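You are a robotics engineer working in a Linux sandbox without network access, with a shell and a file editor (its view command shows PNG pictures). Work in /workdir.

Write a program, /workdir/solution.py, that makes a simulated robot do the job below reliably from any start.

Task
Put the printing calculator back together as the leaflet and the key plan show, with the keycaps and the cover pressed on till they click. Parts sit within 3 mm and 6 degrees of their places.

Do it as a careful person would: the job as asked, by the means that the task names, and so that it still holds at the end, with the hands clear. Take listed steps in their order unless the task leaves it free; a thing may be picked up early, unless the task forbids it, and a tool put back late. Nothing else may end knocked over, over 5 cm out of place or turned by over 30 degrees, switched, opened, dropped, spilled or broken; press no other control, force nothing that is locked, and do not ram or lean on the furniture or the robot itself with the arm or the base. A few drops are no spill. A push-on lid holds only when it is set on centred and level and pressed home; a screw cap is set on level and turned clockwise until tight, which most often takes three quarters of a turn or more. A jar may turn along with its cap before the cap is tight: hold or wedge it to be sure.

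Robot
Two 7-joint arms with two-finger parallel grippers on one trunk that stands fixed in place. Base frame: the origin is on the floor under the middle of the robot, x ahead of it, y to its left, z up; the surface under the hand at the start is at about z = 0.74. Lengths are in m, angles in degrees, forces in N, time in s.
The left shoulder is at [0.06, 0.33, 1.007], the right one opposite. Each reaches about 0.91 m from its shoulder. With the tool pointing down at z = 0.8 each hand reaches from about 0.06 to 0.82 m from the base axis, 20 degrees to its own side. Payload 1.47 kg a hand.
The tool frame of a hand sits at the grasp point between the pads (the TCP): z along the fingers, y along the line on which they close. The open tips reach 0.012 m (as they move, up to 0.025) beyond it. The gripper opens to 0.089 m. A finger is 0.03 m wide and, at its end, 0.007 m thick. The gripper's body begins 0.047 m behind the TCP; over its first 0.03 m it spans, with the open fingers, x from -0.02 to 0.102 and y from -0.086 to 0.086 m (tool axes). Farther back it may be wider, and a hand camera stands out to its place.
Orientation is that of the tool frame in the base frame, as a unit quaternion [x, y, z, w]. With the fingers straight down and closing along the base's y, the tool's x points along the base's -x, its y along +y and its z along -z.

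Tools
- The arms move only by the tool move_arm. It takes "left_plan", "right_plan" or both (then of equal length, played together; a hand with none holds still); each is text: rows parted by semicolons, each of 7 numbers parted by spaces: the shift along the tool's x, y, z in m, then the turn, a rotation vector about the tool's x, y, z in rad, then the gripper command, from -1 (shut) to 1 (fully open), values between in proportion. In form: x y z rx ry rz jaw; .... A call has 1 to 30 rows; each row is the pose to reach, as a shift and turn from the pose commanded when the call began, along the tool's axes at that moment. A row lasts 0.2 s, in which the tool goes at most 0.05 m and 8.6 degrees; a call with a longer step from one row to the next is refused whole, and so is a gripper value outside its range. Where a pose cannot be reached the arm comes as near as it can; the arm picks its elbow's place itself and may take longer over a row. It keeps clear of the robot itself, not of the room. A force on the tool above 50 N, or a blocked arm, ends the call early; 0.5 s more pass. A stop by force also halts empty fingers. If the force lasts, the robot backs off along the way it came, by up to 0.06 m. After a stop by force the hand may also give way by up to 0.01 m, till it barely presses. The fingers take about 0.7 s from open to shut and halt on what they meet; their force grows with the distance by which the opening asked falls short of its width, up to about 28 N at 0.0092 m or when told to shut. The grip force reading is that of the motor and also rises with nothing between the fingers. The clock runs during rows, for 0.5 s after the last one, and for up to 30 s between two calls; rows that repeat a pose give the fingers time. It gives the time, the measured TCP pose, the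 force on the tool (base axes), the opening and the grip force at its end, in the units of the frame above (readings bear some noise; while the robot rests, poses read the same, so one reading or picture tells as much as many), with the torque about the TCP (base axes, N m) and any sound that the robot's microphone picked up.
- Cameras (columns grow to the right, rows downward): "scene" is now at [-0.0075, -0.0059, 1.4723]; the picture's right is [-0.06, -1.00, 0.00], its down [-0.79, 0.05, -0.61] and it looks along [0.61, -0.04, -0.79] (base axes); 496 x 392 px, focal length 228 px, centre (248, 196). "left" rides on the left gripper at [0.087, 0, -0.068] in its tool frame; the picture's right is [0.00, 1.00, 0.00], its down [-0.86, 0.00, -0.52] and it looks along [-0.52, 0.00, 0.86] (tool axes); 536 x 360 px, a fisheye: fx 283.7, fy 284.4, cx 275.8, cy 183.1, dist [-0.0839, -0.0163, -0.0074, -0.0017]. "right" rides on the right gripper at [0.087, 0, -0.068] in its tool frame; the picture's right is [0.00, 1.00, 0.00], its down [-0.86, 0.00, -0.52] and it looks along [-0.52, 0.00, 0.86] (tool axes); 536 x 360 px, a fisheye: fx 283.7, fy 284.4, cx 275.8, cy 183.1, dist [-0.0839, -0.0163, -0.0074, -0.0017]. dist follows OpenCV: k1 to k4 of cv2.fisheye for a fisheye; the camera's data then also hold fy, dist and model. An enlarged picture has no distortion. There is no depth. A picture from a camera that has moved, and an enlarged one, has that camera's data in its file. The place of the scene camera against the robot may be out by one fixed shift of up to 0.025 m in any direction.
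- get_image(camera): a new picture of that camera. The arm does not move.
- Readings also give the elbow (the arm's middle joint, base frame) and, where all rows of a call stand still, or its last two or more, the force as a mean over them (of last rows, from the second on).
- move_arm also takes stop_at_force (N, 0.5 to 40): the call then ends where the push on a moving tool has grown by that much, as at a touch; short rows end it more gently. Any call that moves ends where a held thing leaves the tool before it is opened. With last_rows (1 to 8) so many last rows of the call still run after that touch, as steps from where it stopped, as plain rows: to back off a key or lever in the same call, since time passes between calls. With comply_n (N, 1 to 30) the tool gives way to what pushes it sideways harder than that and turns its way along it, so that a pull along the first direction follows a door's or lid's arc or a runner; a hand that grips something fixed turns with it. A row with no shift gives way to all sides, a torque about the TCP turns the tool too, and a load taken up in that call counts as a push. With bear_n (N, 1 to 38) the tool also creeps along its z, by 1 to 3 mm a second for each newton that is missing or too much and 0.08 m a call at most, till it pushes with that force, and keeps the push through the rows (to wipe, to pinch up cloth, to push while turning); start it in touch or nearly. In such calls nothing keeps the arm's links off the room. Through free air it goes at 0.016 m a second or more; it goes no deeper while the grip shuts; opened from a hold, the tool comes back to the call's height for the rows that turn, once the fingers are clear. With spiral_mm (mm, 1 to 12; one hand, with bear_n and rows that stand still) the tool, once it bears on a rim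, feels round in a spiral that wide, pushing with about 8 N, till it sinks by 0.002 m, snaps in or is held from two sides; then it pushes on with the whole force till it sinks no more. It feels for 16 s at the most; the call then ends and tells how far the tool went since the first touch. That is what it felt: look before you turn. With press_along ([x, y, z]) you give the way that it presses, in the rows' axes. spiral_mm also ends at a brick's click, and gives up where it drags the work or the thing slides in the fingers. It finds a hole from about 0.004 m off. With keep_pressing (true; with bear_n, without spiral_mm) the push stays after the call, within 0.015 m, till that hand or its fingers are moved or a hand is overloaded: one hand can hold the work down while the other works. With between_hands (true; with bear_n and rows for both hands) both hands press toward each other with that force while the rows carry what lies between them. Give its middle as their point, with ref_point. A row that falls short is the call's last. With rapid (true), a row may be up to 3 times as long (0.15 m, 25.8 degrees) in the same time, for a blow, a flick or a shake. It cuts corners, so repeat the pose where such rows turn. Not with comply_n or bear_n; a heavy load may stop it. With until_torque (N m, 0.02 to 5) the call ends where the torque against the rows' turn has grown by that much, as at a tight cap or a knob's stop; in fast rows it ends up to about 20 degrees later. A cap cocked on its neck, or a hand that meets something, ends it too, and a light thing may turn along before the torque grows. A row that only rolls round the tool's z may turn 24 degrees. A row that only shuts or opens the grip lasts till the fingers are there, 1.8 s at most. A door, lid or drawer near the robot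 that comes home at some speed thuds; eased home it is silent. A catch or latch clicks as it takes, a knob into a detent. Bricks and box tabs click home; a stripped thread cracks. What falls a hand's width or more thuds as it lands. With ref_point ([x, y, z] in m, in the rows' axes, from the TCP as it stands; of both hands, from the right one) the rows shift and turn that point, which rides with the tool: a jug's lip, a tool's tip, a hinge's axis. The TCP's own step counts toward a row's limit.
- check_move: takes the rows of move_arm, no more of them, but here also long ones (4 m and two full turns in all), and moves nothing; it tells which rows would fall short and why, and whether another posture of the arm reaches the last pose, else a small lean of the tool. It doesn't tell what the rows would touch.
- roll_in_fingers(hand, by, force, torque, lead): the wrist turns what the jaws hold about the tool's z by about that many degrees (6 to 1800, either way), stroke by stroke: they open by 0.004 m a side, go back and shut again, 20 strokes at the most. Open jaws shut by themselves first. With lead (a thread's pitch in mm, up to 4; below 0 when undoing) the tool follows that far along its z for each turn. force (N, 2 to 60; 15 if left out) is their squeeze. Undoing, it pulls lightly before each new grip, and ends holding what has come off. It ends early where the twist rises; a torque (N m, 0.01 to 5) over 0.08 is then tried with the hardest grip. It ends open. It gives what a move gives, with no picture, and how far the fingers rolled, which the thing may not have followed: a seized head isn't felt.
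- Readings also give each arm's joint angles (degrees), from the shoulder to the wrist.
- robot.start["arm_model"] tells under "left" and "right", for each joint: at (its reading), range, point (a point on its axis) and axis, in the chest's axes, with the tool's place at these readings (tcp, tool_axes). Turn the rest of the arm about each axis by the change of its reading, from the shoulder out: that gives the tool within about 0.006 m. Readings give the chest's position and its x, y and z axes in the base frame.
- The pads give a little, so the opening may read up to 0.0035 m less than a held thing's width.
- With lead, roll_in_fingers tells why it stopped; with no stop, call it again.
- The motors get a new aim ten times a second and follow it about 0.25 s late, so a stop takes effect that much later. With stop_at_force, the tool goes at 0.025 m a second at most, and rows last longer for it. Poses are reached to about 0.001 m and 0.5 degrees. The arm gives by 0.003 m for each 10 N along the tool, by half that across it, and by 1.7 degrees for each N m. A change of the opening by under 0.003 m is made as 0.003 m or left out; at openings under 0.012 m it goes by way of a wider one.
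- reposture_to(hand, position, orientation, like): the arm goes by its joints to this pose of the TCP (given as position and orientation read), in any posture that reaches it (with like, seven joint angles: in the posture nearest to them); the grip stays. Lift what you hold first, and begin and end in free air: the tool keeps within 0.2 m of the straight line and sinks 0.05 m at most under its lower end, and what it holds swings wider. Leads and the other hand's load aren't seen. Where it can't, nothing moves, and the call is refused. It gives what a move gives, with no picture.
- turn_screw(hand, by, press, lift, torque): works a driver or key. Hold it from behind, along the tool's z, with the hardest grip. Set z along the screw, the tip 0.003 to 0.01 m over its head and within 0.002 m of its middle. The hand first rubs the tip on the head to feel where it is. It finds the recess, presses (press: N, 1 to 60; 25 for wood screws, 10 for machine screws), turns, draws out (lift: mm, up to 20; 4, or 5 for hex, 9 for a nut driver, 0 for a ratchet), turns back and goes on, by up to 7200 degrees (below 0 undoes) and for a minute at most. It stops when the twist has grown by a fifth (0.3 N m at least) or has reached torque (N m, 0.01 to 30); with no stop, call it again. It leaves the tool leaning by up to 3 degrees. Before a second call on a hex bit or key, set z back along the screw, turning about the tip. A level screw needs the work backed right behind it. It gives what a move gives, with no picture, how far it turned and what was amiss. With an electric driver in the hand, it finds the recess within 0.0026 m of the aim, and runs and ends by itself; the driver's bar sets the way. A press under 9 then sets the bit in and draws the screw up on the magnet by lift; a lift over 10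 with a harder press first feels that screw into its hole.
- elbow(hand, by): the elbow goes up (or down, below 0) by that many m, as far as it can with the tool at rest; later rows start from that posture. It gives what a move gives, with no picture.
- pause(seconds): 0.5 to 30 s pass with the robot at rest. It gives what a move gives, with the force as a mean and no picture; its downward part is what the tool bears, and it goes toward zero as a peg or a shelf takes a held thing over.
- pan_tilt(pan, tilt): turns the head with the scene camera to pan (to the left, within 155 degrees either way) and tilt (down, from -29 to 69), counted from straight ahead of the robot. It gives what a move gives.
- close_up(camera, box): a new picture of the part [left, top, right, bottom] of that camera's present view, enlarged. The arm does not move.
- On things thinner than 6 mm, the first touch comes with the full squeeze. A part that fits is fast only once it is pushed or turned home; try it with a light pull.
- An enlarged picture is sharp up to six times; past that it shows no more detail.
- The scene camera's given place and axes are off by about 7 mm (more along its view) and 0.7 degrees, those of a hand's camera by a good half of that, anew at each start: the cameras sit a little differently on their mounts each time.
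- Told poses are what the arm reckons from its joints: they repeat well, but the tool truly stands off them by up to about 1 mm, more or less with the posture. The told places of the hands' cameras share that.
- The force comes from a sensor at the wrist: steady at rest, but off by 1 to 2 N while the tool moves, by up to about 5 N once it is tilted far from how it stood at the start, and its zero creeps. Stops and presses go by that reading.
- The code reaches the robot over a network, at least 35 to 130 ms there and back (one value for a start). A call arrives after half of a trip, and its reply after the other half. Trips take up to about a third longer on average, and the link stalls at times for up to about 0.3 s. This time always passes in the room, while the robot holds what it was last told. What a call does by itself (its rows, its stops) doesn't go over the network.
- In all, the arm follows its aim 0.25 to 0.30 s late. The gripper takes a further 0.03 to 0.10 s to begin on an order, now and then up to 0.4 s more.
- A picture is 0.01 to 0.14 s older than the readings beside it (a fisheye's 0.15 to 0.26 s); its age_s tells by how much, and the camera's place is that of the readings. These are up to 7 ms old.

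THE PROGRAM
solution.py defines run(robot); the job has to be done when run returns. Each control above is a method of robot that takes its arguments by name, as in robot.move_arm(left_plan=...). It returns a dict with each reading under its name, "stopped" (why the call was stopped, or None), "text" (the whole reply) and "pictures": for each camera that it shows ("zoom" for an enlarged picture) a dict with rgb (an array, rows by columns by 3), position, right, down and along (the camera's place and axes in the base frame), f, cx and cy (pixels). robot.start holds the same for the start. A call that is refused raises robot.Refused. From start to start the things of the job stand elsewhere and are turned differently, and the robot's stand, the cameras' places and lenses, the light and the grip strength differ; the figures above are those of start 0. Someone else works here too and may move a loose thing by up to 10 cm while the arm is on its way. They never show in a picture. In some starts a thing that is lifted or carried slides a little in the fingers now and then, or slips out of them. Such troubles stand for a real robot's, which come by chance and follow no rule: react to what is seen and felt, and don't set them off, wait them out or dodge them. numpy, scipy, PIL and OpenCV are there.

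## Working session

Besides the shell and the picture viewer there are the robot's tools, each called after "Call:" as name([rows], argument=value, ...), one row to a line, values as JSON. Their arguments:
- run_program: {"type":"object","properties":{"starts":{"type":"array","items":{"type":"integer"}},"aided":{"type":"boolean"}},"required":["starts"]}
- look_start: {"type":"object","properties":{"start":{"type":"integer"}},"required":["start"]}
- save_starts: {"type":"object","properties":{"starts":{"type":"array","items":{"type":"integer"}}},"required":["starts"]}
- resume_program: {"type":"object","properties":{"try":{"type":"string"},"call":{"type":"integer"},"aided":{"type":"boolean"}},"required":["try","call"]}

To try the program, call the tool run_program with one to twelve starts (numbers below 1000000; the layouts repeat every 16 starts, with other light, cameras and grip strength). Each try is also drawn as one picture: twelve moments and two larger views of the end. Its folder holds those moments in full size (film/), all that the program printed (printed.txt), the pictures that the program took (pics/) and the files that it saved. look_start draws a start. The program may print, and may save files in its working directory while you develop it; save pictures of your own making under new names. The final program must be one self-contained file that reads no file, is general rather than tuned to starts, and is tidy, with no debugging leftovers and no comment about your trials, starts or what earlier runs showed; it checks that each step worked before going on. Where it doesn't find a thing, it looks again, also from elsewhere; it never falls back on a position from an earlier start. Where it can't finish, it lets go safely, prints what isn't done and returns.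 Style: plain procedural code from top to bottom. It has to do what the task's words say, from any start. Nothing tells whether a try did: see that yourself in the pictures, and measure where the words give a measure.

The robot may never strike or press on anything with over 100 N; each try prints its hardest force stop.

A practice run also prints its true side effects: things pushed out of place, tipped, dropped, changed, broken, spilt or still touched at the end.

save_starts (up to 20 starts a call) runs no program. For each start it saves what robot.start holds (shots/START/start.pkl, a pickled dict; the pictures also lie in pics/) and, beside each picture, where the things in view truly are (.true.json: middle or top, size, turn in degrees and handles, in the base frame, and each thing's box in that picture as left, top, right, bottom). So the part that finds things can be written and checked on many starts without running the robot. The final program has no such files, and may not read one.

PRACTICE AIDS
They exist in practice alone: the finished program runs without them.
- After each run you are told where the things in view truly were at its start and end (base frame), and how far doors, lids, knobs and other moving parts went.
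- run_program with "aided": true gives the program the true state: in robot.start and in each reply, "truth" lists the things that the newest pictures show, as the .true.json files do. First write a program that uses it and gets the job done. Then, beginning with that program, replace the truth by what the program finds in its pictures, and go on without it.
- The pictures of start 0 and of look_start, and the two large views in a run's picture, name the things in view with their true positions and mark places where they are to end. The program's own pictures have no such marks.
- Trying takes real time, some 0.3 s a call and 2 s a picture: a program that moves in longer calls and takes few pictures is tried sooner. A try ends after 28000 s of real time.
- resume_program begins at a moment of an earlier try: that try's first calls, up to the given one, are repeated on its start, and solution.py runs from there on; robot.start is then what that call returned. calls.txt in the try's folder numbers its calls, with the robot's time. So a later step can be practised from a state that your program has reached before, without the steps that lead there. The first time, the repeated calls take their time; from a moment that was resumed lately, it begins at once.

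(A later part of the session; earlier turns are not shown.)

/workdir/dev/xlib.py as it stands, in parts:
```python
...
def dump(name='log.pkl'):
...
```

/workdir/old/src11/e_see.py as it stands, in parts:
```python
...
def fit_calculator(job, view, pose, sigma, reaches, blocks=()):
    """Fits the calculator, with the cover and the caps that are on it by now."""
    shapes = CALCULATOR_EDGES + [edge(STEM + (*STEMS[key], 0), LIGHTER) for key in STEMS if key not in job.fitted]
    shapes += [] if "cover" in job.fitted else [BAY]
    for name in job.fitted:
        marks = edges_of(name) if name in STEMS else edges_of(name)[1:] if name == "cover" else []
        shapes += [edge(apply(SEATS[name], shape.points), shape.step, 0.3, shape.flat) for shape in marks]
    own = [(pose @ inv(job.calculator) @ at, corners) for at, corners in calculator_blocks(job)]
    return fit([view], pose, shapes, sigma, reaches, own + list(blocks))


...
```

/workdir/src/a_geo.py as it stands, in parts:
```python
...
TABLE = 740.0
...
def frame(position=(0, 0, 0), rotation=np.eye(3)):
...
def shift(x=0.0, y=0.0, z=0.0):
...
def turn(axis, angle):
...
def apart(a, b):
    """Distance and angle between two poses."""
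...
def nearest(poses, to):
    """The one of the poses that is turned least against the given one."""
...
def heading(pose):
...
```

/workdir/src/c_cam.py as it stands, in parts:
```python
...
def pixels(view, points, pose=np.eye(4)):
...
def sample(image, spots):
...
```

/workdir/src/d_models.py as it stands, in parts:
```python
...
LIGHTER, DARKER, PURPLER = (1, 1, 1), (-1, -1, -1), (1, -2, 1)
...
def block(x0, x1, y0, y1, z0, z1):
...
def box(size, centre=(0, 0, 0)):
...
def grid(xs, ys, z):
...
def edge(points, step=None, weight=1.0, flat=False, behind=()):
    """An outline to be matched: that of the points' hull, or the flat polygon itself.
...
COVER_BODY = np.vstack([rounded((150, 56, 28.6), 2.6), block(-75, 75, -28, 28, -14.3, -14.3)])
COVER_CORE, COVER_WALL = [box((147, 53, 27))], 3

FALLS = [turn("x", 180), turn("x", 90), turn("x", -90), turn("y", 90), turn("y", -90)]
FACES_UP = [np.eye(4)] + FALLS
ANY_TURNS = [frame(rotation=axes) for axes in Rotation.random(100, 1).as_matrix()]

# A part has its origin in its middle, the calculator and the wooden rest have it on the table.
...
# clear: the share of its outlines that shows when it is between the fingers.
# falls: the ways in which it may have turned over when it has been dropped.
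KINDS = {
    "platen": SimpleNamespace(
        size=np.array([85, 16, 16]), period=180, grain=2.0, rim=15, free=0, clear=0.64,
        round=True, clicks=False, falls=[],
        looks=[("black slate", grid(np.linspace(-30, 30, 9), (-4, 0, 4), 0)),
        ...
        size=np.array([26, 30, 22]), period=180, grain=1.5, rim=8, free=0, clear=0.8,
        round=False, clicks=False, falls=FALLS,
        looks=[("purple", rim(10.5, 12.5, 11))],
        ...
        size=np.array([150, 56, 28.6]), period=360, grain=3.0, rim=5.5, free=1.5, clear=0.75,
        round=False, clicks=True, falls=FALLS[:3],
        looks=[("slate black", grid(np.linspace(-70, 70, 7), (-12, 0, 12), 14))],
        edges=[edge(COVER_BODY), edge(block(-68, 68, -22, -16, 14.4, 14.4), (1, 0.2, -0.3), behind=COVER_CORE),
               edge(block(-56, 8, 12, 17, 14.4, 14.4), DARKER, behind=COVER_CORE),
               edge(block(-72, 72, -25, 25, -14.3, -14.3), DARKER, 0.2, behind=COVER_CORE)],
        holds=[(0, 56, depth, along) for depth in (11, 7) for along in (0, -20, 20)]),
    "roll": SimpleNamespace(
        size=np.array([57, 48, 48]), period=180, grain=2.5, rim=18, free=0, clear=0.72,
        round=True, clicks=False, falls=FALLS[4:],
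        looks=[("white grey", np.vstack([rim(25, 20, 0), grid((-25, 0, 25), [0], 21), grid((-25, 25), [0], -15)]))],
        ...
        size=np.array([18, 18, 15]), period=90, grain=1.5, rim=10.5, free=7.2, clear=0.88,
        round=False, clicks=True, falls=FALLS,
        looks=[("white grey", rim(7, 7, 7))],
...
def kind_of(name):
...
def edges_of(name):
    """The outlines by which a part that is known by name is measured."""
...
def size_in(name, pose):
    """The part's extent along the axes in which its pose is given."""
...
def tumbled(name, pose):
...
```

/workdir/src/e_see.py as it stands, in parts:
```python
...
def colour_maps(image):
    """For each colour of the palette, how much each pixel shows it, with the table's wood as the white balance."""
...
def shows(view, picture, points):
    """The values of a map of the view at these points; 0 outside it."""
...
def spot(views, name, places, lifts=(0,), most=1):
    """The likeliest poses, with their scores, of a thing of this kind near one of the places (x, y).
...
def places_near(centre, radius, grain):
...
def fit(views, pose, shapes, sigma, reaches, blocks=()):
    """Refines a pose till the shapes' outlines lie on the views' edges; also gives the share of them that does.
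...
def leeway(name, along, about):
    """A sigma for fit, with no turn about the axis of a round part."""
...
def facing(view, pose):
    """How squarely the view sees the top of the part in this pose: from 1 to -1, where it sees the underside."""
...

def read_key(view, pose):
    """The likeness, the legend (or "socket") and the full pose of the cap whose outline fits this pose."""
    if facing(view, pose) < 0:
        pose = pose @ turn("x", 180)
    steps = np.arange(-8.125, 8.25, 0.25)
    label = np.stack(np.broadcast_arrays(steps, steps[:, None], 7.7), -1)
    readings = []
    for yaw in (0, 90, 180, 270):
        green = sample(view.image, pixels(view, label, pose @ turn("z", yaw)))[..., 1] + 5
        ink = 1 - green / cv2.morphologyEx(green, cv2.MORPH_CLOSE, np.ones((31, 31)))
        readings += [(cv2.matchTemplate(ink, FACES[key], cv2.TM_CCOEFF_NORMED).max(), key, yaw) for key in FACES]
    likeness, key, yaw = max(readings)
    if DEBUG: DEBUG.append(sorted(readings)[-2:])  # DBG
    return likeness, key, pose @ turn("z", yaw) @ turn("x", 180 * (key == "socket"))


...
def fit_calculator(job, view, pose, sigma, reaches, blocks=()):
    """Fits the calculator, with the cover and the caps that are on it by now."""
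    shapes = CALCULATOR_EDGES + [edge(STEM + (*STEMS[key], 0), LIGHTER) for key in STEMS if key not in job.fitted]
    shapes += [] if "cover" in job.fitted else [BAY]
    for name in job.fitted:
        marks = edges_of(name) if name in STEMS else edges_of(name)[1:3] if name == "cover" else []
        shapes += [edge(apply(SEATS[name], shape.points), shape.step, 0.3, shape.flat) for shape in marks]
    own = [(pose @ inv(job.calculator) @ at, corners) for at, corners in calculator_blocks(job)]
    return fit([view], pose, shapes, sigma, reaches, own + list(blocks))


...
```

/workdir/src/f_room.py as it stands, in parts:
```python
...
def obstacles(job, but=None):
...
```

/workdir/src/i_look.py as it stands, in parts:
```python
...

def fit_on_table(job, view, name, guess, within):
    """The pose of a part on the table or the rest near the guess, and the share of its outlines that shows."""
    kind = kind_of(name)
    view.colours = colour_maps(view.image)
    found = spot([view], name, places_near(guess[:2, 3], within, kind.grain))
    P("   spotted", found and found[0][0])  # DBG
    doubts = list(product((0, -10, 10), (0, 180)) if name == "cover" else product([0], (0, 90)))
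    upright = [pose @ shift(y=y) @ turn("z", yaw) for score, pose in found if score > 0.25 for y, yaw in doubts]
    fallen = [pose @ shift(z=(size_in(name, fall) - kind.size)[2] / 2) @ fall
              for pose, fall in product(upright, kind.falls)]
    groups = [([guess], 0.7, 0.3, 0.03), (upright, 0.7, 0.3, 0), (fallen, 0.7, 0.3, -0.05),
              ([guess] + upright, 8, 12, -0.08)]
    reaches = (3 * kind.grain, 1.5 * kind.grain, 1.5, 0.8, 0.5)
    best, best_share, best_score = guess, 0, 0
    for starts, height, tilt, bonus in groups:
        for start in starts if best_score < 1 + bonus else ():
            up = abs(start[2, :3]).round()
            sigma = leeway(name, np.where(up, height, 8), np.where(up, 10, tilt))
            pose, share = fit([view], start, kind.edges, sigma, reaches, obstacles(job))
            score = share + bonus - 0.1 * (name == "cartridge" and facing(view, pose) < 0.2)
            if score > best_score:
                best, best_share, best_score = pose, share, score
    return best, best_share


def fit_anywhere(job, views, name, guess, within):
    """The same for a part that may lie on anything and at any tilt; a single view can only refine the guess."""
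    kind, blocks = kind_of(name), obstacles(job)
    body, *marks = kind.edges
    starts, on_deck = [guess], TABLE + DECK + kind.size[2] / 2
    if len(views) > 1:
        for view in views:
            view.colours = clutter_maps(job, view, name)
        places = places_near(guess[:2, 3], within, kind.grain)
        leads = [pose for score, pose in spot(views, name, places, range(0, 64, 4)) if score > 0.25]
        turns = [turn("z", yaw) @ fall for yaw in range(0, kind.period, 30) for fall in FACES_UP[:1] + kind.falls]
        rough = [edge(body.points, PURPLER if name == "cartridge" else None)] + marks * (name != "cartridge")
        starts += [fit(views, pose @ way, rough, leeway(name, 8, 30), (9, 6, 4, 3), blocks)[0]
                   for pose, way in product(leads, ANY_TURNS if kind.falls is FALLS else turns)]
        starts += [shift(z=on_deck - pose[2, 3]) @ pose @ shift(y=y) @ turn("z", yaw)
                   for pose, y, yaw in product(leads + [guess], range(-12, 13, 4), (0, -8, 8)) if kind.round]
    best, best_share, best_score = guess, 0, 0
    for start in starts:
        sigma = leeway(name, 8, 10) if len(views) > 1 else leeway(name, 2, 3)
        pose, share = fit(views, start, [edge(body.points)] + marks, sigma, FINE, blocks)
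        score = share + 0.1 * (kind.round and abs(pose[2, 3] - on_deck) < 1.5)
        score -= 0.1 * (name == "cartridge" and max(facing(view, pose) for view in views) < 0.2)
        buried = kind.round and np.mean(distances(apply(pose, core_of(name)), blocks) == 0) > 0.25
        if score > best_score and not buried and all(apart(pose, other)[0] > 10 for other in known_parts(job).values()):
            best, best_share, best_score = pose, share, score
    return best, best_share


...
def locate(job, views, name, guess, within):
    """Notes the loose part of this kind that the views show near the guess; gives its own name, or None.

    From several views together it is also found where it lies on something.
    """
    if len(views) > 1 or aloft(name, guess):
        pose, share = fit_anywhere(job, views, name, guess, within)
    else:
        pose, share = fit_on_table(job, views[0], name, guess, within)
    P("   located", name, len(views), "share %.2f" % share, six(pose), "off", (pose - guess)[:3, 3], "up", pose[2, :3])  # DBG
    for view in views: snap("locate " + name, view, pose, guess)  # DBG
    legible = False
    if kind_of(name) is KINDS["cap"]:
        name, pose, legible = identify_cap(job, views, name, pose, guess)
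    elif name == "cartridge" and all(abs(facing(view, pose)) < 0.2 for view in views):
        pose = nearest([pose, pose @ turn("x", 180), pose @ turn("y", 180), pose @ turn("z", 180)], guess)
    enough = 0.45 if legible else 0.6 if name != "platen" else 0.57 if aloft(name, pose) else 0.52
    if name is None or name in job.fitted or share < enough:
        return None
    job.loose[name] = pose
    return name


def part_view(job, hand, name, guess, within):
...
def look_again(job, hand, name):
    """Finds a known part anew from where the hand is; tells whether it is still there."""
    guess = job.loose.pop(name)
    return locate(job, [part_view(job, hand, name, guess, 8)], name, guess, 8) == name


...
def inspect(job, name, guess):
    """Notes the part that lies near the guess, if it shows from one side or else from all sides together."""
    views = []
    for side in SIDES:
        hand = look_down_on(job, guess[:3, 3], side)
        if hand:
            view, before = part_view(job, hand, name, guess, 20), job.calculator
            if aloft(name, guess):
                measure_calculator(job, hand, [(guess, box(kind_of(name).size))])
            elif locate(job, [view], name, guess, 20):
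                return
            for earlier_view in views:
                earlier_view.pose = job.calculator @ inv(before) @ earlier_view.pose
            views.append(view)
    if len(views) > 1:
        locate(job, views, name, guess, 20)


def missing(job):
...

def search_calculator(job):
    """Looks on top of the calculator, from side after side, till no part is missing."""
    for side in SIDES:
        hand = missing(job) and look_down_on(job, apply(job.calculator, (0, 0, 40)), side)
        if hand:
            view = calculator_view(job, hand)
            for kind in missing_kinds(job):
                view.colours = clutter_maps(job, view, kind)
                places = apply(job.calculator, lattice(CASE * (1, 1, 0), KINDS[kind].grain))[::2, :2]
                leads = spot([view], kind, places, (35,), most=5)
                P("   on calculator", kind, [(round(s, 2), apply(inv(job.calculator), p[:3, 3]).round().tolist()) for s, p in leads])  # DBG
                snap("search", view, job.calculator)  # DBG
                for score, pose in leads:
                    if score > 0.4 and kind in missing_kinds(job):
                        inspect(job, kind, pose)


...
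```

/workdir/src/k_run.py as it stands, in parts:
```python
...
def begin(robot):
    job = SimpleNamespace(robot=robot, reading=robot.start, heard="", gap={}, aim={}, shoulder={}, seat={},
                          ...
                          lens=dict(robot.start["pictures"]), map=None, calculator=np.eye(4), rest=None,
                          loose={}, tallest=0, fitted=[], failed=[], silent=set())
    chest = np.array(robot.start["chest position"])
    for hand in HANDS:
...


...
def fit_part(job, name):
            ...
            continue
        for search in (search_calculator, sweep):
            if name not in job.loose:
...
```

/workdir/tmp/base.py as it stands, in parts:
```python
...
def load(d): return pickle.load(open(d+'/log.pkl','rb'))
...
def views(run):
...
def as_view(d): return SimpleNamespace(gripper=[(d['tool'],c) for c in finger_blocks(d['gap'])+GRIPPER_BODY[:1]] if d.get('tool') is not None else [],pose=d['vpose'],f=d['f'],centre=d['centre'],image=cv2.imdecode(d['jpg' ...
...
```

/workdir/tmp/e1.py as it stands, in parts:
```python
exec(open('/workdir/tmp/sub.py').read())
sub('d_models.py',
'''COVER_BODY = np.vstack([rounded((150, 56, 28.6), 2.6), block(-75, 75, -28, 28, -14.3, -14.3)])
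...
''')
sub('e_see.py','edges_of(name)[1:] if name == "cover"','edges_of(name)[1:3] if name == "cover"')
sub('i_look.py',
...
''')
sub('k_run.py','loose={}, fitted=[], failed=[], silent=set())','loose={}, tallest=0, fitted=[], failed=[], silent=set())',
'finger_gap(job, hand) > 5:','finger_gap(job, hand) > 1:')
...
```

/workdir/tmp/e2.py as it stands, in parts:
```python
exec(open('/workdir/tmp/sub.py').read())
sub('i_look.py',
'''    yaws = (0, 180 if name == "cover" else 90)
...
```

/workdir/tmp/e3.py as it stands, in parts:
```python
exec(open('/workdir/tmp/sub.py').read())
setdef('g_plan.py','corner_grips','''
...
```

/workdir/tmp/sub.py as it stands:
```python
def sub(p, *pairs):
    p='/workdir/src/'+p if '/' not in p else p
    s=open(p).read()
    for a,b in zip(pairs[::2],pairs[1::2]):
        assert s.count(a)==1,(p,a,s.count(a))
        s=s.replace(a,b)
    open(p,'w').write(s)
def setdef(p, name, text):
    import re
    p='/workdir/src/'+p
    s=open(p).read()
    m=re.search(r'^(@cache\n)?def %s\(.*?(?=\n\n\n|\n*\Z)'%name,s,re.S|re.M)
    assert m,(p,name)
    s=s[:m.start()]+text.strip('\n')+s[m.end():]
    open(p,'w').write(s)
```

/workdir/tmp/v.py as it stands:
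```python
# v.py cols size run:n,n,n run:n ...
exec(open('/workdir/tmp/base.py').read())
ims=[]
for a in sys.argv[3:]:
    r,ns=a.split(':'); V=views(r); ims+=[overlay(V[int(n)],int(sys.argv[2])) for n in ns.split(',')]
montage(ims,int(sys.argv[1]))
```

```bash
cd /workdir && grep -E "located cover|#[0-9]+ locate cover" runs/032_start0/out.txt | paste - - | awk '{print $5, $(NF-2)}' | head -20 | tr '\n' ';'; python tmp/v.py 4 370 032_start1:23,24,26,38,40,41 032_start2:24,27 032_start7:28,145 032_start0:20,21
```

```text
0.94 [#4;0.92 [#18;0.90 [#20;0.48 [#21;0.90 [#23;0.48 [#24;0.88 [#26;0.45 [#27;0.86 [#29;0.41 [#30;0.90 [#32;0.92 [#33;0.96 [#34;0.69 [#35;0.63 [#36;0.67 [#37;0.60 [#39;1.00 [#41;0.96 [#42;0.71 [#45;
```

View /workdir/tmp/a.png

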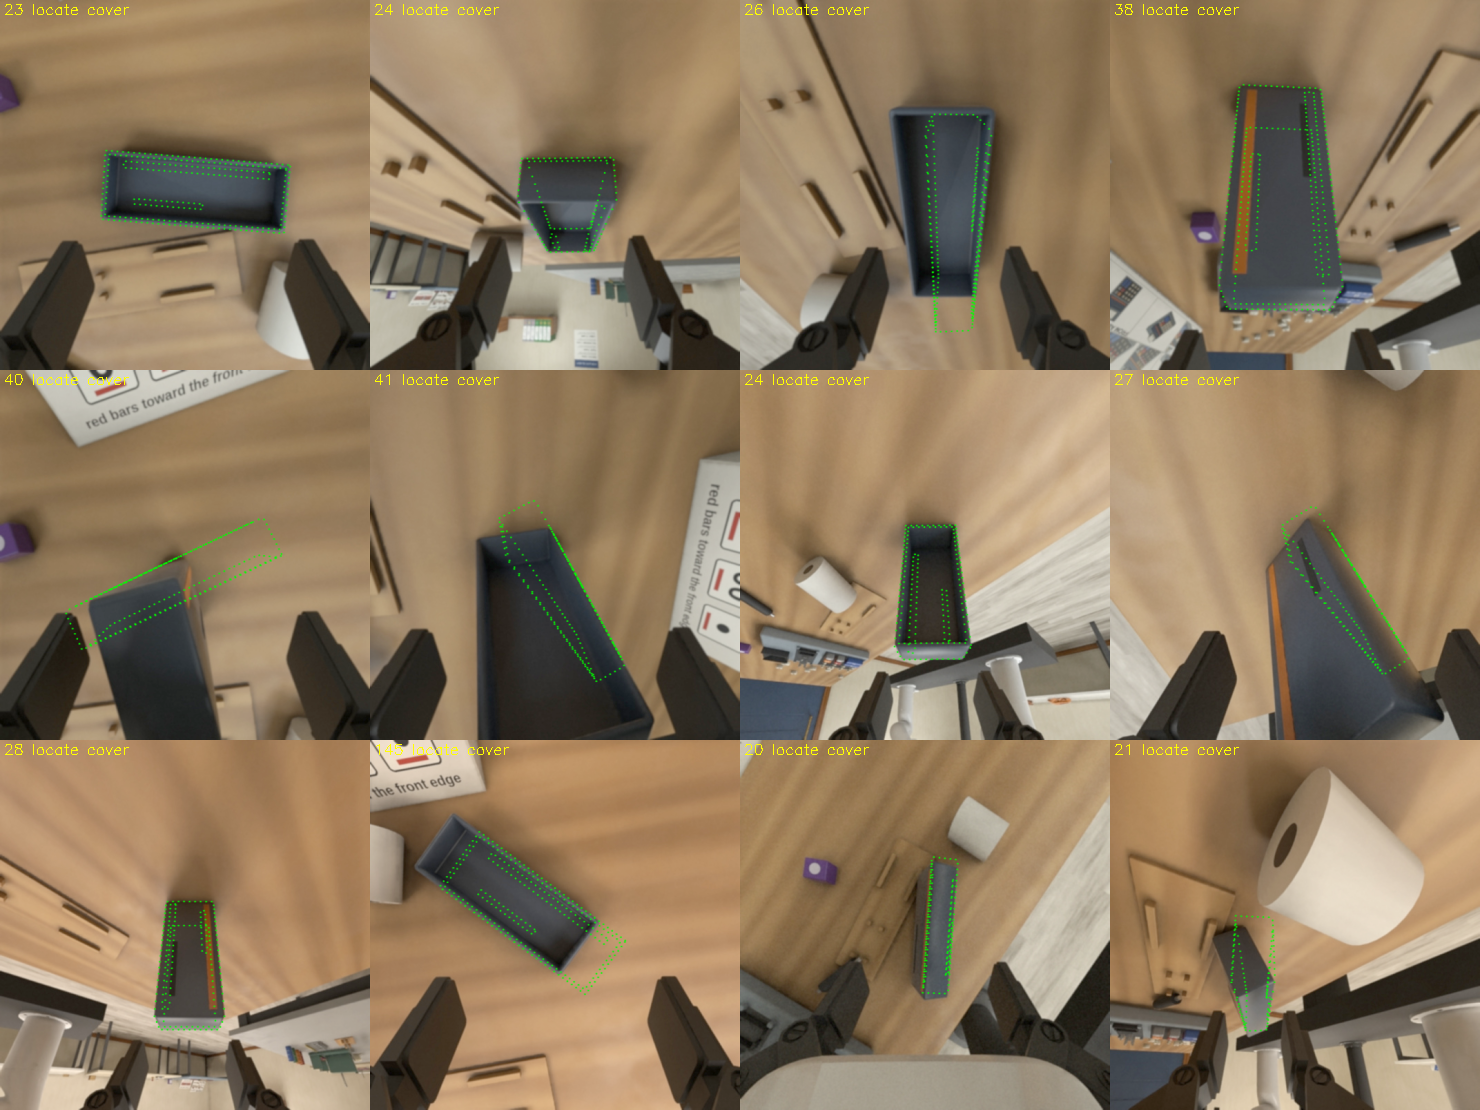

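```bash
cd /workdir && cat > tmp/c5.py <<'EOF'
exec(open('/workdir/tmp/c1.py').read().split("if __name__")[0])
data=pickle.load(open('tmp/covers.pkl','rb'))
line=grid(np.linspace(-60,60,13),[-19],14.4)
def warm(v,p):
    r,_,b=sample(v.image,pixels(v,line,p)).T+8
    return np.median(np.log(r/b))
a=np.array([(warm(as_view(d),d['pose']),warm(as_view(d),d['pose']@turn('z',180))) for run,n,d,j in data])
print(np.sort(a[:,0])[:10],np.sort(a[:,1])[-10:],np.sort(a[:,0]-a[:,1])[:10])
new=[]
for run in sorted(glob.glob('runs/032_*')):
    run=run[5:]; V=views(run); j=pickle.load(open(f'runs/{run}/job.pkl','rb')); j.map=None
    for n,d in V.items():
        if d['tag']=='locate cover': new.append((run,n,d,j))
pickle.dump(new,open('tmp/covers2.pkl','wb'))
for run,n,d,j in new:
    if (run[9:],n) in [('1',23),('1',24),('1',28),('1',29),('1',30),('1',31),('1',35),('1',36),('1',37),('1',38),('2',21),('2',23),('2',24),('7',24),('7',26),('7',27),('7',28),('0',20),('0',33),('0',34),('0',35),('0',36),('0',37),('0',39)]:
        v=as_view(d); p=d['pose']
        print(run,n,'%.2f'%facing(v,p),[round(float(warm(v,p@f)),2) for f in (np.eye(4),turn('z',180),turn('x',180),turn('y',180)) if facing(v,p@f)>0])
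EOF
timeout 300 python tmp/c5.py
```

```text
[0.59 0.63 0.65 0.7  0.71 0.72 0.73 0.73 0.73 0.74] [-0.02 -0.02 -0.02 -0.02 -0.01 -0.01  0.    0.    0.01  0.01] [0.66 0.8  0.85 0.87 0.87 0.88 0.9  0.91 0.91 0.92]
032_start0 20 -0.03 [0.83, 0.2]
032_start0 33 0.01 [-0.1, 0.27]
032_start0 34 0.01 [0.05, 0.32]
032_start0 35 0.10 [0.15, 0.11]
032_start0 36 0.35 [-0.14, 0.0]
032_start0 37 -0.85 [0.0, 0.08]
032_start0 39 -0.35 [-0.12, 0.0]
032_start1 23 -1.00 [0.0, -0.25]
032_start1 24 0.32 [-0.31, -0.25]
032_start1 28 -1.00 [0.0, -0.27]
032_start1 29 -0.90 [0.0, -0.21]
032_start1 30 -0.70 [-0.13, 0.03]
032_start1 31 0.07 [0.1, 0.51]
032_start1 35 -1.00 [-0.24, -0.25]
032_start1 36 -0.97 [-0.04, -0.3]
032_start1 37 -0.81 [-0.13, 0.0]
032_start1 38 0.70 [-0.1, 1.74]
032_start2 21 -1.00 [-0.2, -0.18]
032_start2 23 -0.90 [-0.21, -0.28]
032_start2 24 -0.69 [0.14, 0.19]
032_start7 24 -1.00 [0.25, -0.07]
032_start7 26 -0.36 [0.04, -0.16]
032_start7 27 -0.10 [0.1, 0.22]
032_start7 28 0.70 [0.31, 2.01]
```

```bash
cd /workdir && cat > tmp/e4.py <<'EOF'
exec(open('/workdir/tmp/sub.py').read())
sub('d_models.py',
'''               edge(block(-56, 8, 12, 17, 14.4, 14.4), DARKER, behind=COVER_CORE),
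               edge(block(-72, 72, -25, 25, -14.3, -14.3), DARKER, 0.2, behind=COVER_CORE)],
''','''               edge(block(-56, 8, 12, 17, 14.4, 14.4), DARKER, behind=COVER_CORE)],
''',
'''COVER_CORE, COVER_WALL = [box((147, 53, 27))], 3
''','''COVER_CORE, COVER_WALL, STRIPE = [box((147, 53, 27))], 3, grid(range(-60, 61, 10), [-19], 14.4)
''',
'''ANY_TURNS = [frame(rotation=axes) for axes in Rotation.random(100, 1).as_matrix()]
''','''FLIPS = [np.eye(4)] + [turn(axis, 180) for axis in "xyz"]
ANY_TURNS = [frame(rotation=axes) for axes in Rotation.random(100, 1).as_matrix()]
SWIVELS = [turn("z", yaw) for yaw in range(0, 180, 30)]
ROLLS = [turn("z", yaw) @ turn("x", roll) for yaw in (0, 180) for roll in range(0, 360, 30)]
''',
'''# falls: the ways in which it may have turned over when it has been dropped.
''','''# falls: the ways in which it may have turned over when it has been dropped.
# turns: those from which to start fitting it when it may lie at any tilt.
''',
'round=True, clicks=False, falls=[],','round=True, clicks=False, falls=[], turns=SWIVELS,',
'round=False, clicks=False, falls=FALLS,','round=False, clicks=False, falls=FALLS, turns=ANY_TURNS,',
'round=False, clicks=True, falls=FALLS[:3],','round=False, clicks=True, falls=FALLS[:3], turns=ROLLS,',
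'round=True, clicks=False, falls=FALLS[4:],','round=True, clicks=False, falls=FALLS[4:], turns=SWIVELS + FALLS[4:],',
'round=False, clicks=True, falls=FALLS,','round=False, clicks=True, falls=FALLS, turns=ANY_TURNS,')
sub('e_see.py','edges_of(name)[1:3] if name == "cover"','edges_of(name)[1:] if name == "cover"',
'''def read_key(view, pose):
''','''def shows_stripe(view, pose):
    red, _, blue = sample(view.image, pixels(view, STRIPE, pose)).T + 8
    return np.median(red / blue) > 1.57


def doubt(views, name, pose):
    """How much speaks against a pose whose outlines fit: the cartridge's dot unseen, or the cover's stripe amiss."""
    if name == "cover":
        return 0.4 * any(shows_stripe(view, pose @ flip) != (flip is FLIPS[0])
                         for view, flip in product(views, FLIPS) if facing(view, pose @ flip) > 0.2)
    return 0.1 * (name == "cartridge" and all(facing(view, pose) < 0.2 for view in views))


def read_key(view, pose):
''')
setdef('i_look.py','fit_on_table','''
def lookalikes(name, pose):
    """The poses to try for a guess: the cover may be turned in any of the ways that leave its outline the same."""
    return [pose @ flip for flip in FLIPS] if name == "cover" else [pose]


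def fit_on_table(job, view, name, guess, within):
    """The pose of a part on the table or the rest near the guess, and the share of its outlines that shows."""
    kind = kind_of(name)
    view.colours = colour_maps(view.image)
    found = spot([view], name, places_near(guess[:2, 3], within, kind.grain))
    P("   spotted", found and found[0][0])  # DBG
    nearby = list(product((0, -10, 10), (0, 180)) if name == "cover" else product([0], (0, 90)))
    upright = [pose @ shift(y=y) @ turn("z", yaw) for score, pose in found if score > 0.25 for y, yaw in nearby]
    fallen = [pose @ shift(z=(size_in(name, fall) - kind.size)[2] / 2) @ fall
              for pose, fall in product(upright, kind.falls)]
    groups = [(lookalikes(name, guess), 0.7, 0.3, 0.03), (upright, 0.7, 0.3, 0), (fallen, 0.7, 0.3, -0.05),
              ([guess] + upright, 8, 12, -0.08)]
    reaches = (3 * kind.grain, 1.5 * kind.grain, 1.5, 0.8, 0.5)
    best, best_share, best_score = guess, 0, 0
    for starts, height, tilt, bonus in groups:
        for start in starts if best_score < 1 + bonus else ():
            up = abs(start[2, :3]).round()
            sigma = leeway(name, np.where(up, height, 8), np.where(up, 10, tilt))
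            pose, share = fit([view], start, kind.edges, sigma, reaches, obstacles(job))
            score = share + bonus - doubt([view], name, pose)
            if score > best_score:
                best, best_share, best_score = pose, share, score
    return best, best_share
''')
sub('i_look.py',
'starts, on_deck = [guess], TABLE','starts, on_deck = lookalikes(name, guess), TABLE',
'''        turns = [turn("z", yaw) @ fall for yaw in range(0, kind.period, 30) for fall in FACES_UP[:1] + kind.falls]
''','''        if name == "cover":
            leads.append(shift(*guess[:3, 3]) @ turn("z", heading(guess)))
''',
'product(leads, ANY_TURNS if kind.falls is FALLS else turns)]','product(leads, kind.turns)]',
'''        score = share + 0.1 * (kind.round and abs(pose[2, 3] - on_deck) < 1.5)
        score -= 0.1 * (name == "cartridge" and max(facing(view, pose) for view in views) < 0.2)
''','''        score = share + 0.1 * (kind.round and abs(pose[2, 3] - on_deck) < 1.5) - doubt(views, name, pose)
''',
'''    elif name == "cartridge" and all(abs(facing(view, pose)) < 0.2 for view in views):
        pose = nearest([pose, pose @ turn("x", 180), pose @ turn("y", 180), pose @ turn("z", 180)], guess)
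''','''    elif not kind_of(name).round and all(abs(facing(view, pose)) < 0.2 for view in views):
        pose = nearest([pose @ flip for flip in FLIPS], guess)
''',
'''            elif locate(job, [view], name, guess, 20):
                return
''','''            elif locate(job, [view], name, guess, 20):
                if name != "cover" or not tumbled(name, job.loose[name]):
                    return
                guess = job.loose.pop(name)
''',
'''    """Notes the part that lies near the guess, if it shows from one side or else from all sides together."""
''','''    """Notes the part that lies near the guess, if it shows from one side or else from all sides together.

    One side doesn't tell how much a fallen cover leans.
    """
''',
'''    guess = job.loose.pop(name)
    return locate(job, [part_view(job, hand, name, guess, 8)]''','''    guess = job.last_seen[name] = job.loose.pop(name)
    return locate(job, [part_view(job, hand, name, guess, 8)]''',
'''def search_calculator(job):
''','''def look_back(job):
    """Looks for the missing parts where they last lay."""
    for name in job.last_seen:
        if name in missing(job):
            inspect(job, name, job.last_seen[name])


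def search_calculator(job):
''')
sub('k_run.py','loose={}, tallest=0,','loose={}, last_seen={}, tallest=0,','for search in (search_calculator, sweep):','for search in (look_back, search_calculator, sweep):')
EOF
python tmp/e4.py && ./build.sh && cat > tmp/c6.py <<'EOF'
exec(open('/workdir/tmp/c1.py').read().split("if __name__")[0])
def P(*a): pass
from itertools import groupby
data=pickle.load(open('tmp/covers2.pkl','rb')); part=int(sys.argv[1])
groups=[list(g) for k,g in groupby(data,key=lambda e:(e[0],e[2]['pose'].tobytes()))]
def f(p): return '%s %s'%(p[:3,3].round().astype(int),p[2,:3].round(1)+0)
for g in groups[part::2]:
    run,n,d,j=g[0]; j.loose={}
    if len(g)!=1 or abs(d['pose'][2,2]-1)<0.01 and abs(d['extra'][2,2]-1)<0.01 and apart(d['pose'],d['extra'])[0]<3: continue
    if run[9:] in '12' and n>50 or run[9:]=='7' and 37<n<144: continue
    v=as_view(d); t=time.time()
    p,s=fit_on_table(j,v,'cover',d['extra'],20)
    print(run[9:],n,'guess',f(d['extra']),'| %.2f'%s,f(p),'doubt',doubt([v],'cover',p),'turn %d'%apart(p,d['extra'])[1],flush=True)
EOF
export OMP_NUM_THREADS=1 OPENBLAS_NUM_THREADS=1; timeout 560 python tmp/c6.py 0 > tmp/o0.txt & timeout 560 python tmp/c6.py 1 > tmp/o1.txt; wait; cat tmp/o0.txt tmp/o1.txt | sort -k1,1n -k2,2n | tr -s ' '
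```

```text
1990 solution.py
0 4 guess [ 688 -263 754] [0. 0. 1.] | 0.94 [ 712 -261 755] [0. 0. 1.] doubt 0.0 turn 179
0 20 guess [ 448 -275 754] [0. 0. 1.] | 0.88 [ 442 -286 768] [0. 1. 0.] doubt 0.0 turn 90
0 21 guess [ 442 -286 768] [0. 1. 0.] | 0.51 [ 442 -286 768] [ 0. -1. 0.] doubt 0.0 turn 179
0 23 guess [ 448 -275 754] [0. 0. 1.] | 0.90 [ 442 -287 768] [0. 1. 0.] doubt 0.0 turn 90
0 24 guess [ 442 -287 768] [0. 1. 0.] | 0.52 [ 443 -287 768] [0. 1. 0.] doubt 0.0 turn 0
0 26 guess [ 448 -275 754] [0. 0. 1.] | 0.87 [ 439 -282 768] [0. 1. 0.] doubt 0.0 turn 90
0 27 guess [ 442 -287 768] [0. 1. 0.] | 0.50 [ 443 -286 768] [ 0. -1. 0.] doubt 0.0 turn 179
0 29 guess [ 448 -275 754] [0. 0. 1.] | 0.84 [ 446 -293 768] [ 0. -1. 0.] doubt 0.0 turn 179
0 30 guess [ 447 -294 768] [0. 1. 0.] | 0.50 [ 446 -294 768] [ 0. -1. 0.] doubt 0.0 turn 179
0 32 guess [ 448 -275 754] [0. 0. 1.] | 0.89 [ 442 -286 768] [0. 1. 0.] doubt 0.0 turn 90
0 33 guess [ 442 -286 768] [0. 1. 0.] | 0.92 [ 439 -281 768] [0. 1. 0.] doubt 0.0 turn 0
0 34 guess [ 620 -480 815] [-1. 0. 0.] | 0.98 [ 620 -470 815] [-1. 0. 0.] doubt 0.0 turn 0
0 35 guess [ 620 -470 815] [-1. 0. 0.] | 0.90 [ 621 -469 815] [-1. 0. 0.] doubt 0.0 turn 179
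0 36 guess [ 620 -420 754] [0. 0. 1.] | 0.81 [ 619 -423 754] [ 0. 0. -1.] doubt 0.0 turn 179
0 37 guess [ 618 -424 754] [0. 0. 1.] | 0.86 [ 617 -423 754] [ 0. 0. -1.] doubt 0.0 turn 179
0 39 guess [ 617 -423 754] [ 0. 0. -1.] | 0.84 [ 618 -423 754] [ 0. 0. -1.] doubt 0.0 turn 0
0 41 guess [ 700 -347 754] [0. 0. 1.] | 0.97 [ 717 -358 755] [0. 0. 1.] doubt 0.0 turn 179
0 45 guess [ 574 -182 754] [0. 0. 1.] | 0.65 [ 585 -182 755] [0. 0. 1.] doubt 0.0 turn 2
0 46 guess [ 584 -182 758] [0. 0. 1.] | 0.71 [ 602 -183 757] [0. 0. 1.] doubt 0.0 turn 3
0 49 guess [ 583 -446 754] [0. 0. 1.] | 0.99 [ 585 -442 755] [0. 0. 1.] doubt 0.0 turn 178
1 6 guess [ 706 -392 754] [0. 0. 1.] | 1.00 [ 702 -390 755] [0. 0. 1.] doubt 0.0 turn 179
1 23 guess [ 613 -419 754] [0. 0. 1.] | 0.95 [ 612 -421 754] [ 0. 0. -1.] doubt 0.0 turn 179
1 24 guess [ 612 -421 754] [ 0. 0. -1.] | 0.93 [ 612 -424 752] [ 0. 0. -1.] doubt 0.0 turn 1
1 26 guess [ 612 -423 754] [0. 0. 1.] | 0.62 [ 611 -426 754] [ 0. 0. -1.] doubt 0.0 turn 179
1 28 guess [ 613 -419 754] [0. 0. 1.] | 0.91 [ 612 -421 754] [ 0. 0. -1.] doubt 0.0 turn 179
1 29 guess [ 612 -421 754] [ 0. 0. -1.] | 0.93 [ 612 -421 754] [ 0. 0. -1.] doubt 0.0 turn 179
1 30 guess [ 660 -420 815] [-1. 0. 0.] | 0.85 [ 662 -419 815] [-1. 0. 0.] doubt 0.0 turn 0
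1 31 guess [ 662 -419 815] [-1. 0. 0.] | 0.71 [ 662 -418 815] [1. 0. 0.] doubt 0.0 turn 179
1 35 guess [ 652 -536 754] [0. 0. 1.] | 0.75 [ 649 -539 754] [ 0. 0. -1.] doubt 0.0 turn 179
1 36 guess [ 651 -537 754] [ 0. 0. -1.] | 0.73 [ 652 -538 754] [ 0. 0. -1.] doubt 0.0 turn 0
1 37 guess [ 660 -400 815] [-1. 0. 0.] | 0.86 [ 661 -399 815] [-1. 0. 0.] doubt 0.0 turn 1
1 38 guess [ 661 -399 815] [-1. 0. 0.] | 0.95 [ 661 -398 815] [1. 0. 0.] doubt 0.0 turn 179
1 40 guess [ 688 -413 754] [0. 0. 1.] | 0.30 [ 661 -406 768] [ 0. -1. 0.] doubt 0.0 turn 103
1 41 guess [ 688 -413 754] [0. 0. 1.] | 0.48 [ 698 -429 768] [ 0. -1. 0.] doubt 0.0 turn 151
1 42 guess [ 688 -413 754] [0. 0. 1.] | 0.47 [ 675 -403 768] [ 0. -1. 0.] doubt 0.0 turn 132
1 43 guess [ 688 -413 754] [0. 0. 1.] | 0.40 [ 672 -390 768] [ 0. -1. 0.] doubt 0.0 turn 177
2 3 guess [ 766 -368 754] [0. 0. 1.] | 0.99 [ 764 -364 755] [0. 0. 1.] doubt 0.0 turn 0
2 21 guess [ 547 -401 754] [0. 0. 1.] | 0.80 [ 546 -403 754] [ 0. 0. -1.] doubt 0.0 turn 179
2 23 guess [ 546 -403 754] [ 0. 0. -1.] | 0.98 [ 546 -402 754] [ 0. 0. -1.] doubt 0.0 turn 0
2 24 guess [ 560 -480 815] [-1. 0. 0.] | 0.88 [ 560 -480 815] [1. 0. 0.] doubt 0.0 turn 179
2 27 guess [ 607 -503 754] [0. 0. 1.] | 0.56 [ 619 -517 768] [0. 1. 0.] doubt 0.0 turn 163
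2 28 guess [ 607 -503 754] [0. 0. 1.] | 0.45 [ 576 -482 768] [0. 1. 0.] doubt 0.0 turn 130
2 29 guess [ 607 -503 754] [0. 0. 1.] | 0.43 [ 607 -503 754] [ 0. 0. -1.] doubt 0.0 turn 179
3 5 guess [ 748 -110 754] [0. 0. 1.] | 0.95 [ 745 -108 755] [0. 0. 1.] doubt 0.0 turn 178
3 21 guess [ 571 -470 754] [0. 0. 1.] | 0.93 [ 568 -465 755] [0. 0. 1.] doubt 0.0 turn 0
4 4 guess [ 745 -272 754] [0. 0. 1.] | 1.00 [ 741 -276 755] [0. 0. 1.] doubt 0.0 turn 0
4 20 guess [ 694 -473 754] [0. 0. 1.] | 0.97 [ 697 -472 755] [0. 0. 1.] doubt 0.0 turn 1
5 3 guess [ 700 -410 754] [0. 0. 1.] | 0.98 [ 695 -410 755] [0. 0. 1.] doubt 0.0 turn 1
5 30 guess [499 220 754] [0. 0. 1.] | 0.67 [495 219 754] [ 0. 0. -1.] doubt 0.0 turn 179
5 31 guess [494 214 754] [ 0. 0. -1.] | 0.67 [491 215 754] [ 0. 0. -1.] doubt 0.0 turn 176
5 34 guess [499 220 754] [0. 0. 1.] | 0.70 [495 218 754] [ 0. 0. -1.] doubt 0.0 turn 179
5 35 guess [499 220 754] [0. 0. 1.] | 0.67 [499 212 754] [ 0. 0. -1.] doubt 0.0 turn 179
5 36 guess [499 220 754] [0. 0. 1.] | 0.64 [503 217 754] [ 0. 0. -1.] doubt 0.0 turn 179
5 37 guess [499 220 754] [0. 0. 1.] | 0.49 [509 202 754] [ 0. 0. -1.] doubt 0.0 turn 179
5 42 guess [494 213 764] [-0.1 0. -1. ] | 0.92 [495 212 764] [-0.1 0. -1. ] doubt 0.0 turn 1
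5 43 guess [560 340 815] [-1. 0. 0.] | 0.93 [557 339 815] [1. 0. 0.] doubt 0.0 turn 179
5 44 guess [558 339 815] [-1. 0. 0.] | 0.93 [559 340 815] [-1. 0. 0.] doubt 0.0 turn 0
5 50 guess [625 421 754] [0. 0. 1.] | 0.99 [628 421 755] [0. 0. 1.] doubt 0.0 turn 179
7 24 guess [ 565 -443 754] [0. 0. 1.] | 0.89 [ 563 -442 754] [ 0. 0. -1.] doubt 0.0 turn 179
7 26 guess [ 562 -442 754] [ 0. 0. -1.] | 0.88 [ 563 -442 754] [ 0. 0. -1.] doubt 0.0 turn 0
7 27 guess [ 600 -440 815] [1. 0. 0.] | 1.00 [ 601 -440 815] [1. 0. 0.] doubt 0.0 turn 0
7 28 guess [ 601 -440 815] [1. 0. 0.] | 0.99 [ 601 -441 815] [-1. 0. 0.] doubt 0.0 turn 179
7 30 guess [ 619 -452 754] [0. 0. 1.] | 0.42 [ 608 -438 768] [ 0. -1. 0.] doubt 0.0 turn 172
7 31 guess [ 619 -452 754] [0. 0. 1.] | 0.47 [ 621 -467 768] [ 0. -1. 0.] doubt 0.0 turn 159
7 32 guess [ 619 -452 754] [0. 0. 1.] | 0.51 [ 624 -439 768] [ 0. -1. 0.] doubt 0.0 turn 126
7 33 guess [ 619 -452 754] [0. 0. 1.] | 0.41 [ 600 -456 768] [0. 1. 0.] doubt 0.0 turn 95
7 145 guess [ 634 -434 754] [0. 0. 1.] | 0.50 [ 650 -413 754] [ 0. 0. -1.] doubt 0.0 turn 179
7 146 guess [ 634 -434 754] [0. 0. 1.] | 0.68 [ 652 -413 755] [ 0. 0. -1.] doubt 0.0 turn 179
7 147 guess [ 652 -413 755] [ 0. 0. -1.] | 0.90 [ 672 -393 754] [ 0. 0. -1.] doubt 0.0 turn 179
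7 149 guess [ 670 -395 754] [0. 0. 1.] | 0.80 [ 672 -395 754] [ 0. 0. -1.] doubt 0.0 turn 179
7 151 guess [ 672 -395 754] [ 0. 0. -1.] | 0.95 [ 672 -394 754] [ 0. 0. -1.] doubt 0.0 turn 0
7 152 guess [ 600 -360 815] [-1. 0. 0.] | 0.86 [ 602 -359 815] [-1. 0. 0.] doubt 0.0 turn 0
7 153 guess [ 602 -359 815] [-1. 0. 0.] | 0.78 [ 601 -358 815] [1. 0. 0.] doubt 0.0 turn 179
7 157 guess [ 574 -404 754] [0. 0. 1.] | 0.79 [ 575 -402 754] [ 0. 0. -1.] doubt 0.0 turn 179
7 159 guess [ 575 -402 754] [ 0. 0. -1.] | 0.97 [ 575 -401 750] [-0.1 0. -1. ] doubt 0.0 turn 3
7 160 guess [ 600 -360 815] [1. 0. 0.] | 0.84 [ 598 -360 815] [1. 0. 0.] doubt 0.0 turn 2
7 161 guess [ 598 -360 815] [1. 0. 0.] | 0.82 [ 600 -361 815] [-1. 0. 0.] doubt 0.0 turn 179
8 23 guess [466 178 754] [0. 0. 1.] | 1.00 [466 173 755] [0. 0. 1.] doubt 0.0 turn 1
8 26 guess [532 508 754] [0. 0. 1.] | 0.76 [532 508 754] [ 0. 0. -1.] doubt 0.0 turn 179
8 27 guess [532 508 754] [ 0. 0. -1.] | 0.98 [533 508 754] [ 0. 0. -1.] doubt 0.0 turn 0
8 28 guess [480 480 815] [-1. 0. 0.] | 0.84 [481 481 815] [-1. 0. 0.] doubt 0.0 turn 0
8 29 guess [481 481 815] [-1. 0. 0.] | 0.84 [482 480 814] [1. 0. 0.] doubt 0.0 turn 179
```

```bash
cd /workdir && ls && wc -l src/*.py && cat build.sh && cat dev/x25.py
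```

```text
build.sh
dev
old
pics
runs
shots
solution.py
src
start0
tmp
   75 src/a_geo.py
   97 src/b_arm.py
   77 src/c_cam.py
  221 src/d_models.py
  262 src/e_see.py
  116 src/f_room.py
  233 src/g_plan.py
   71 src/h_survey.py
  316 src/i_look.py
  255 src/j_hands.py
  232 src/k_run.py
 1955 total
#!/bin/bash
# build.sh [final] : concatenates src into solution.py
cd /workdir
if [ "$1" = final ]; then cat src/[a-w]_*.py | grep -v '# DBG$' > solution.py; else cat src/[a-w]_*.py dev/dbg.py > solution.py; fi
python -c "compile(open('solution.py').read(),'s','exec')" && wc -l solution.py


# test: the cover is let fall on purpose, tilted, so that it tumbles
_put_on = put_on
DROP = {'n': 0}
def put_on(job, way):
    if way.name == 'cover' and DROP['n'] < 3:
        DROP['n'] += 1
        rng = np.random.default_rng(int(job.calculator[0, 3] * 1000) + DROP['n'])
        for _ in range(500):
            yaw = rng.uniform(0, 360)
            places = free_places(job, 'cover', yaw, [])
            if not places: continue
            place = places[rng.integers(len(places))]
            roll, pitch, z = rng.choice([-1, 1]) * rng.uniform(45, 70), rng.uniform(-12, 12), rng.uniform(90, 150)
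            pose = on_table(*place[:2], yaw) @ shift(z=z) @ turn('y', pitch) @ turn('x', roll)
            tool = pose @ inv(way.held)
            if strain(job, way.hand, tool) < 12 and room(job, tool, 89, obstacles(job)) > 10: break
        go(job, way.hand, tool)
        follow(job, way.hand, [], 89); job.robot.pause(seconds=1)
        follow(job, way.hand, [shift(z=40) @ job.aim[way.hand]], pace=15); follow(job, way.hand, [], 0)
        P('DROPPED', way.name, place, 'yaw %.0f roll %.0f pitch %.0f z %.0f' % (yaw, roll, pitch, z))
        return False
    return _put_on(job, way)
ATTEMPTS = 10
def assemble(job):
    for name in ['cover']:
        if fit_part(job, name): job.fitted.append(name); P('DONE')
        else:
            P('GAVE UP', name, name in job.loose and (six(job.loose[name]), job.loose[name][2, :3]))
            if name in job.loose:
                with open('stuck.pkl', 'ab') as f: _pk.dump(dict(name=name, loose=dict(job.loose), fitted=list(job.fitted), calculator=job.calculator), f)
```

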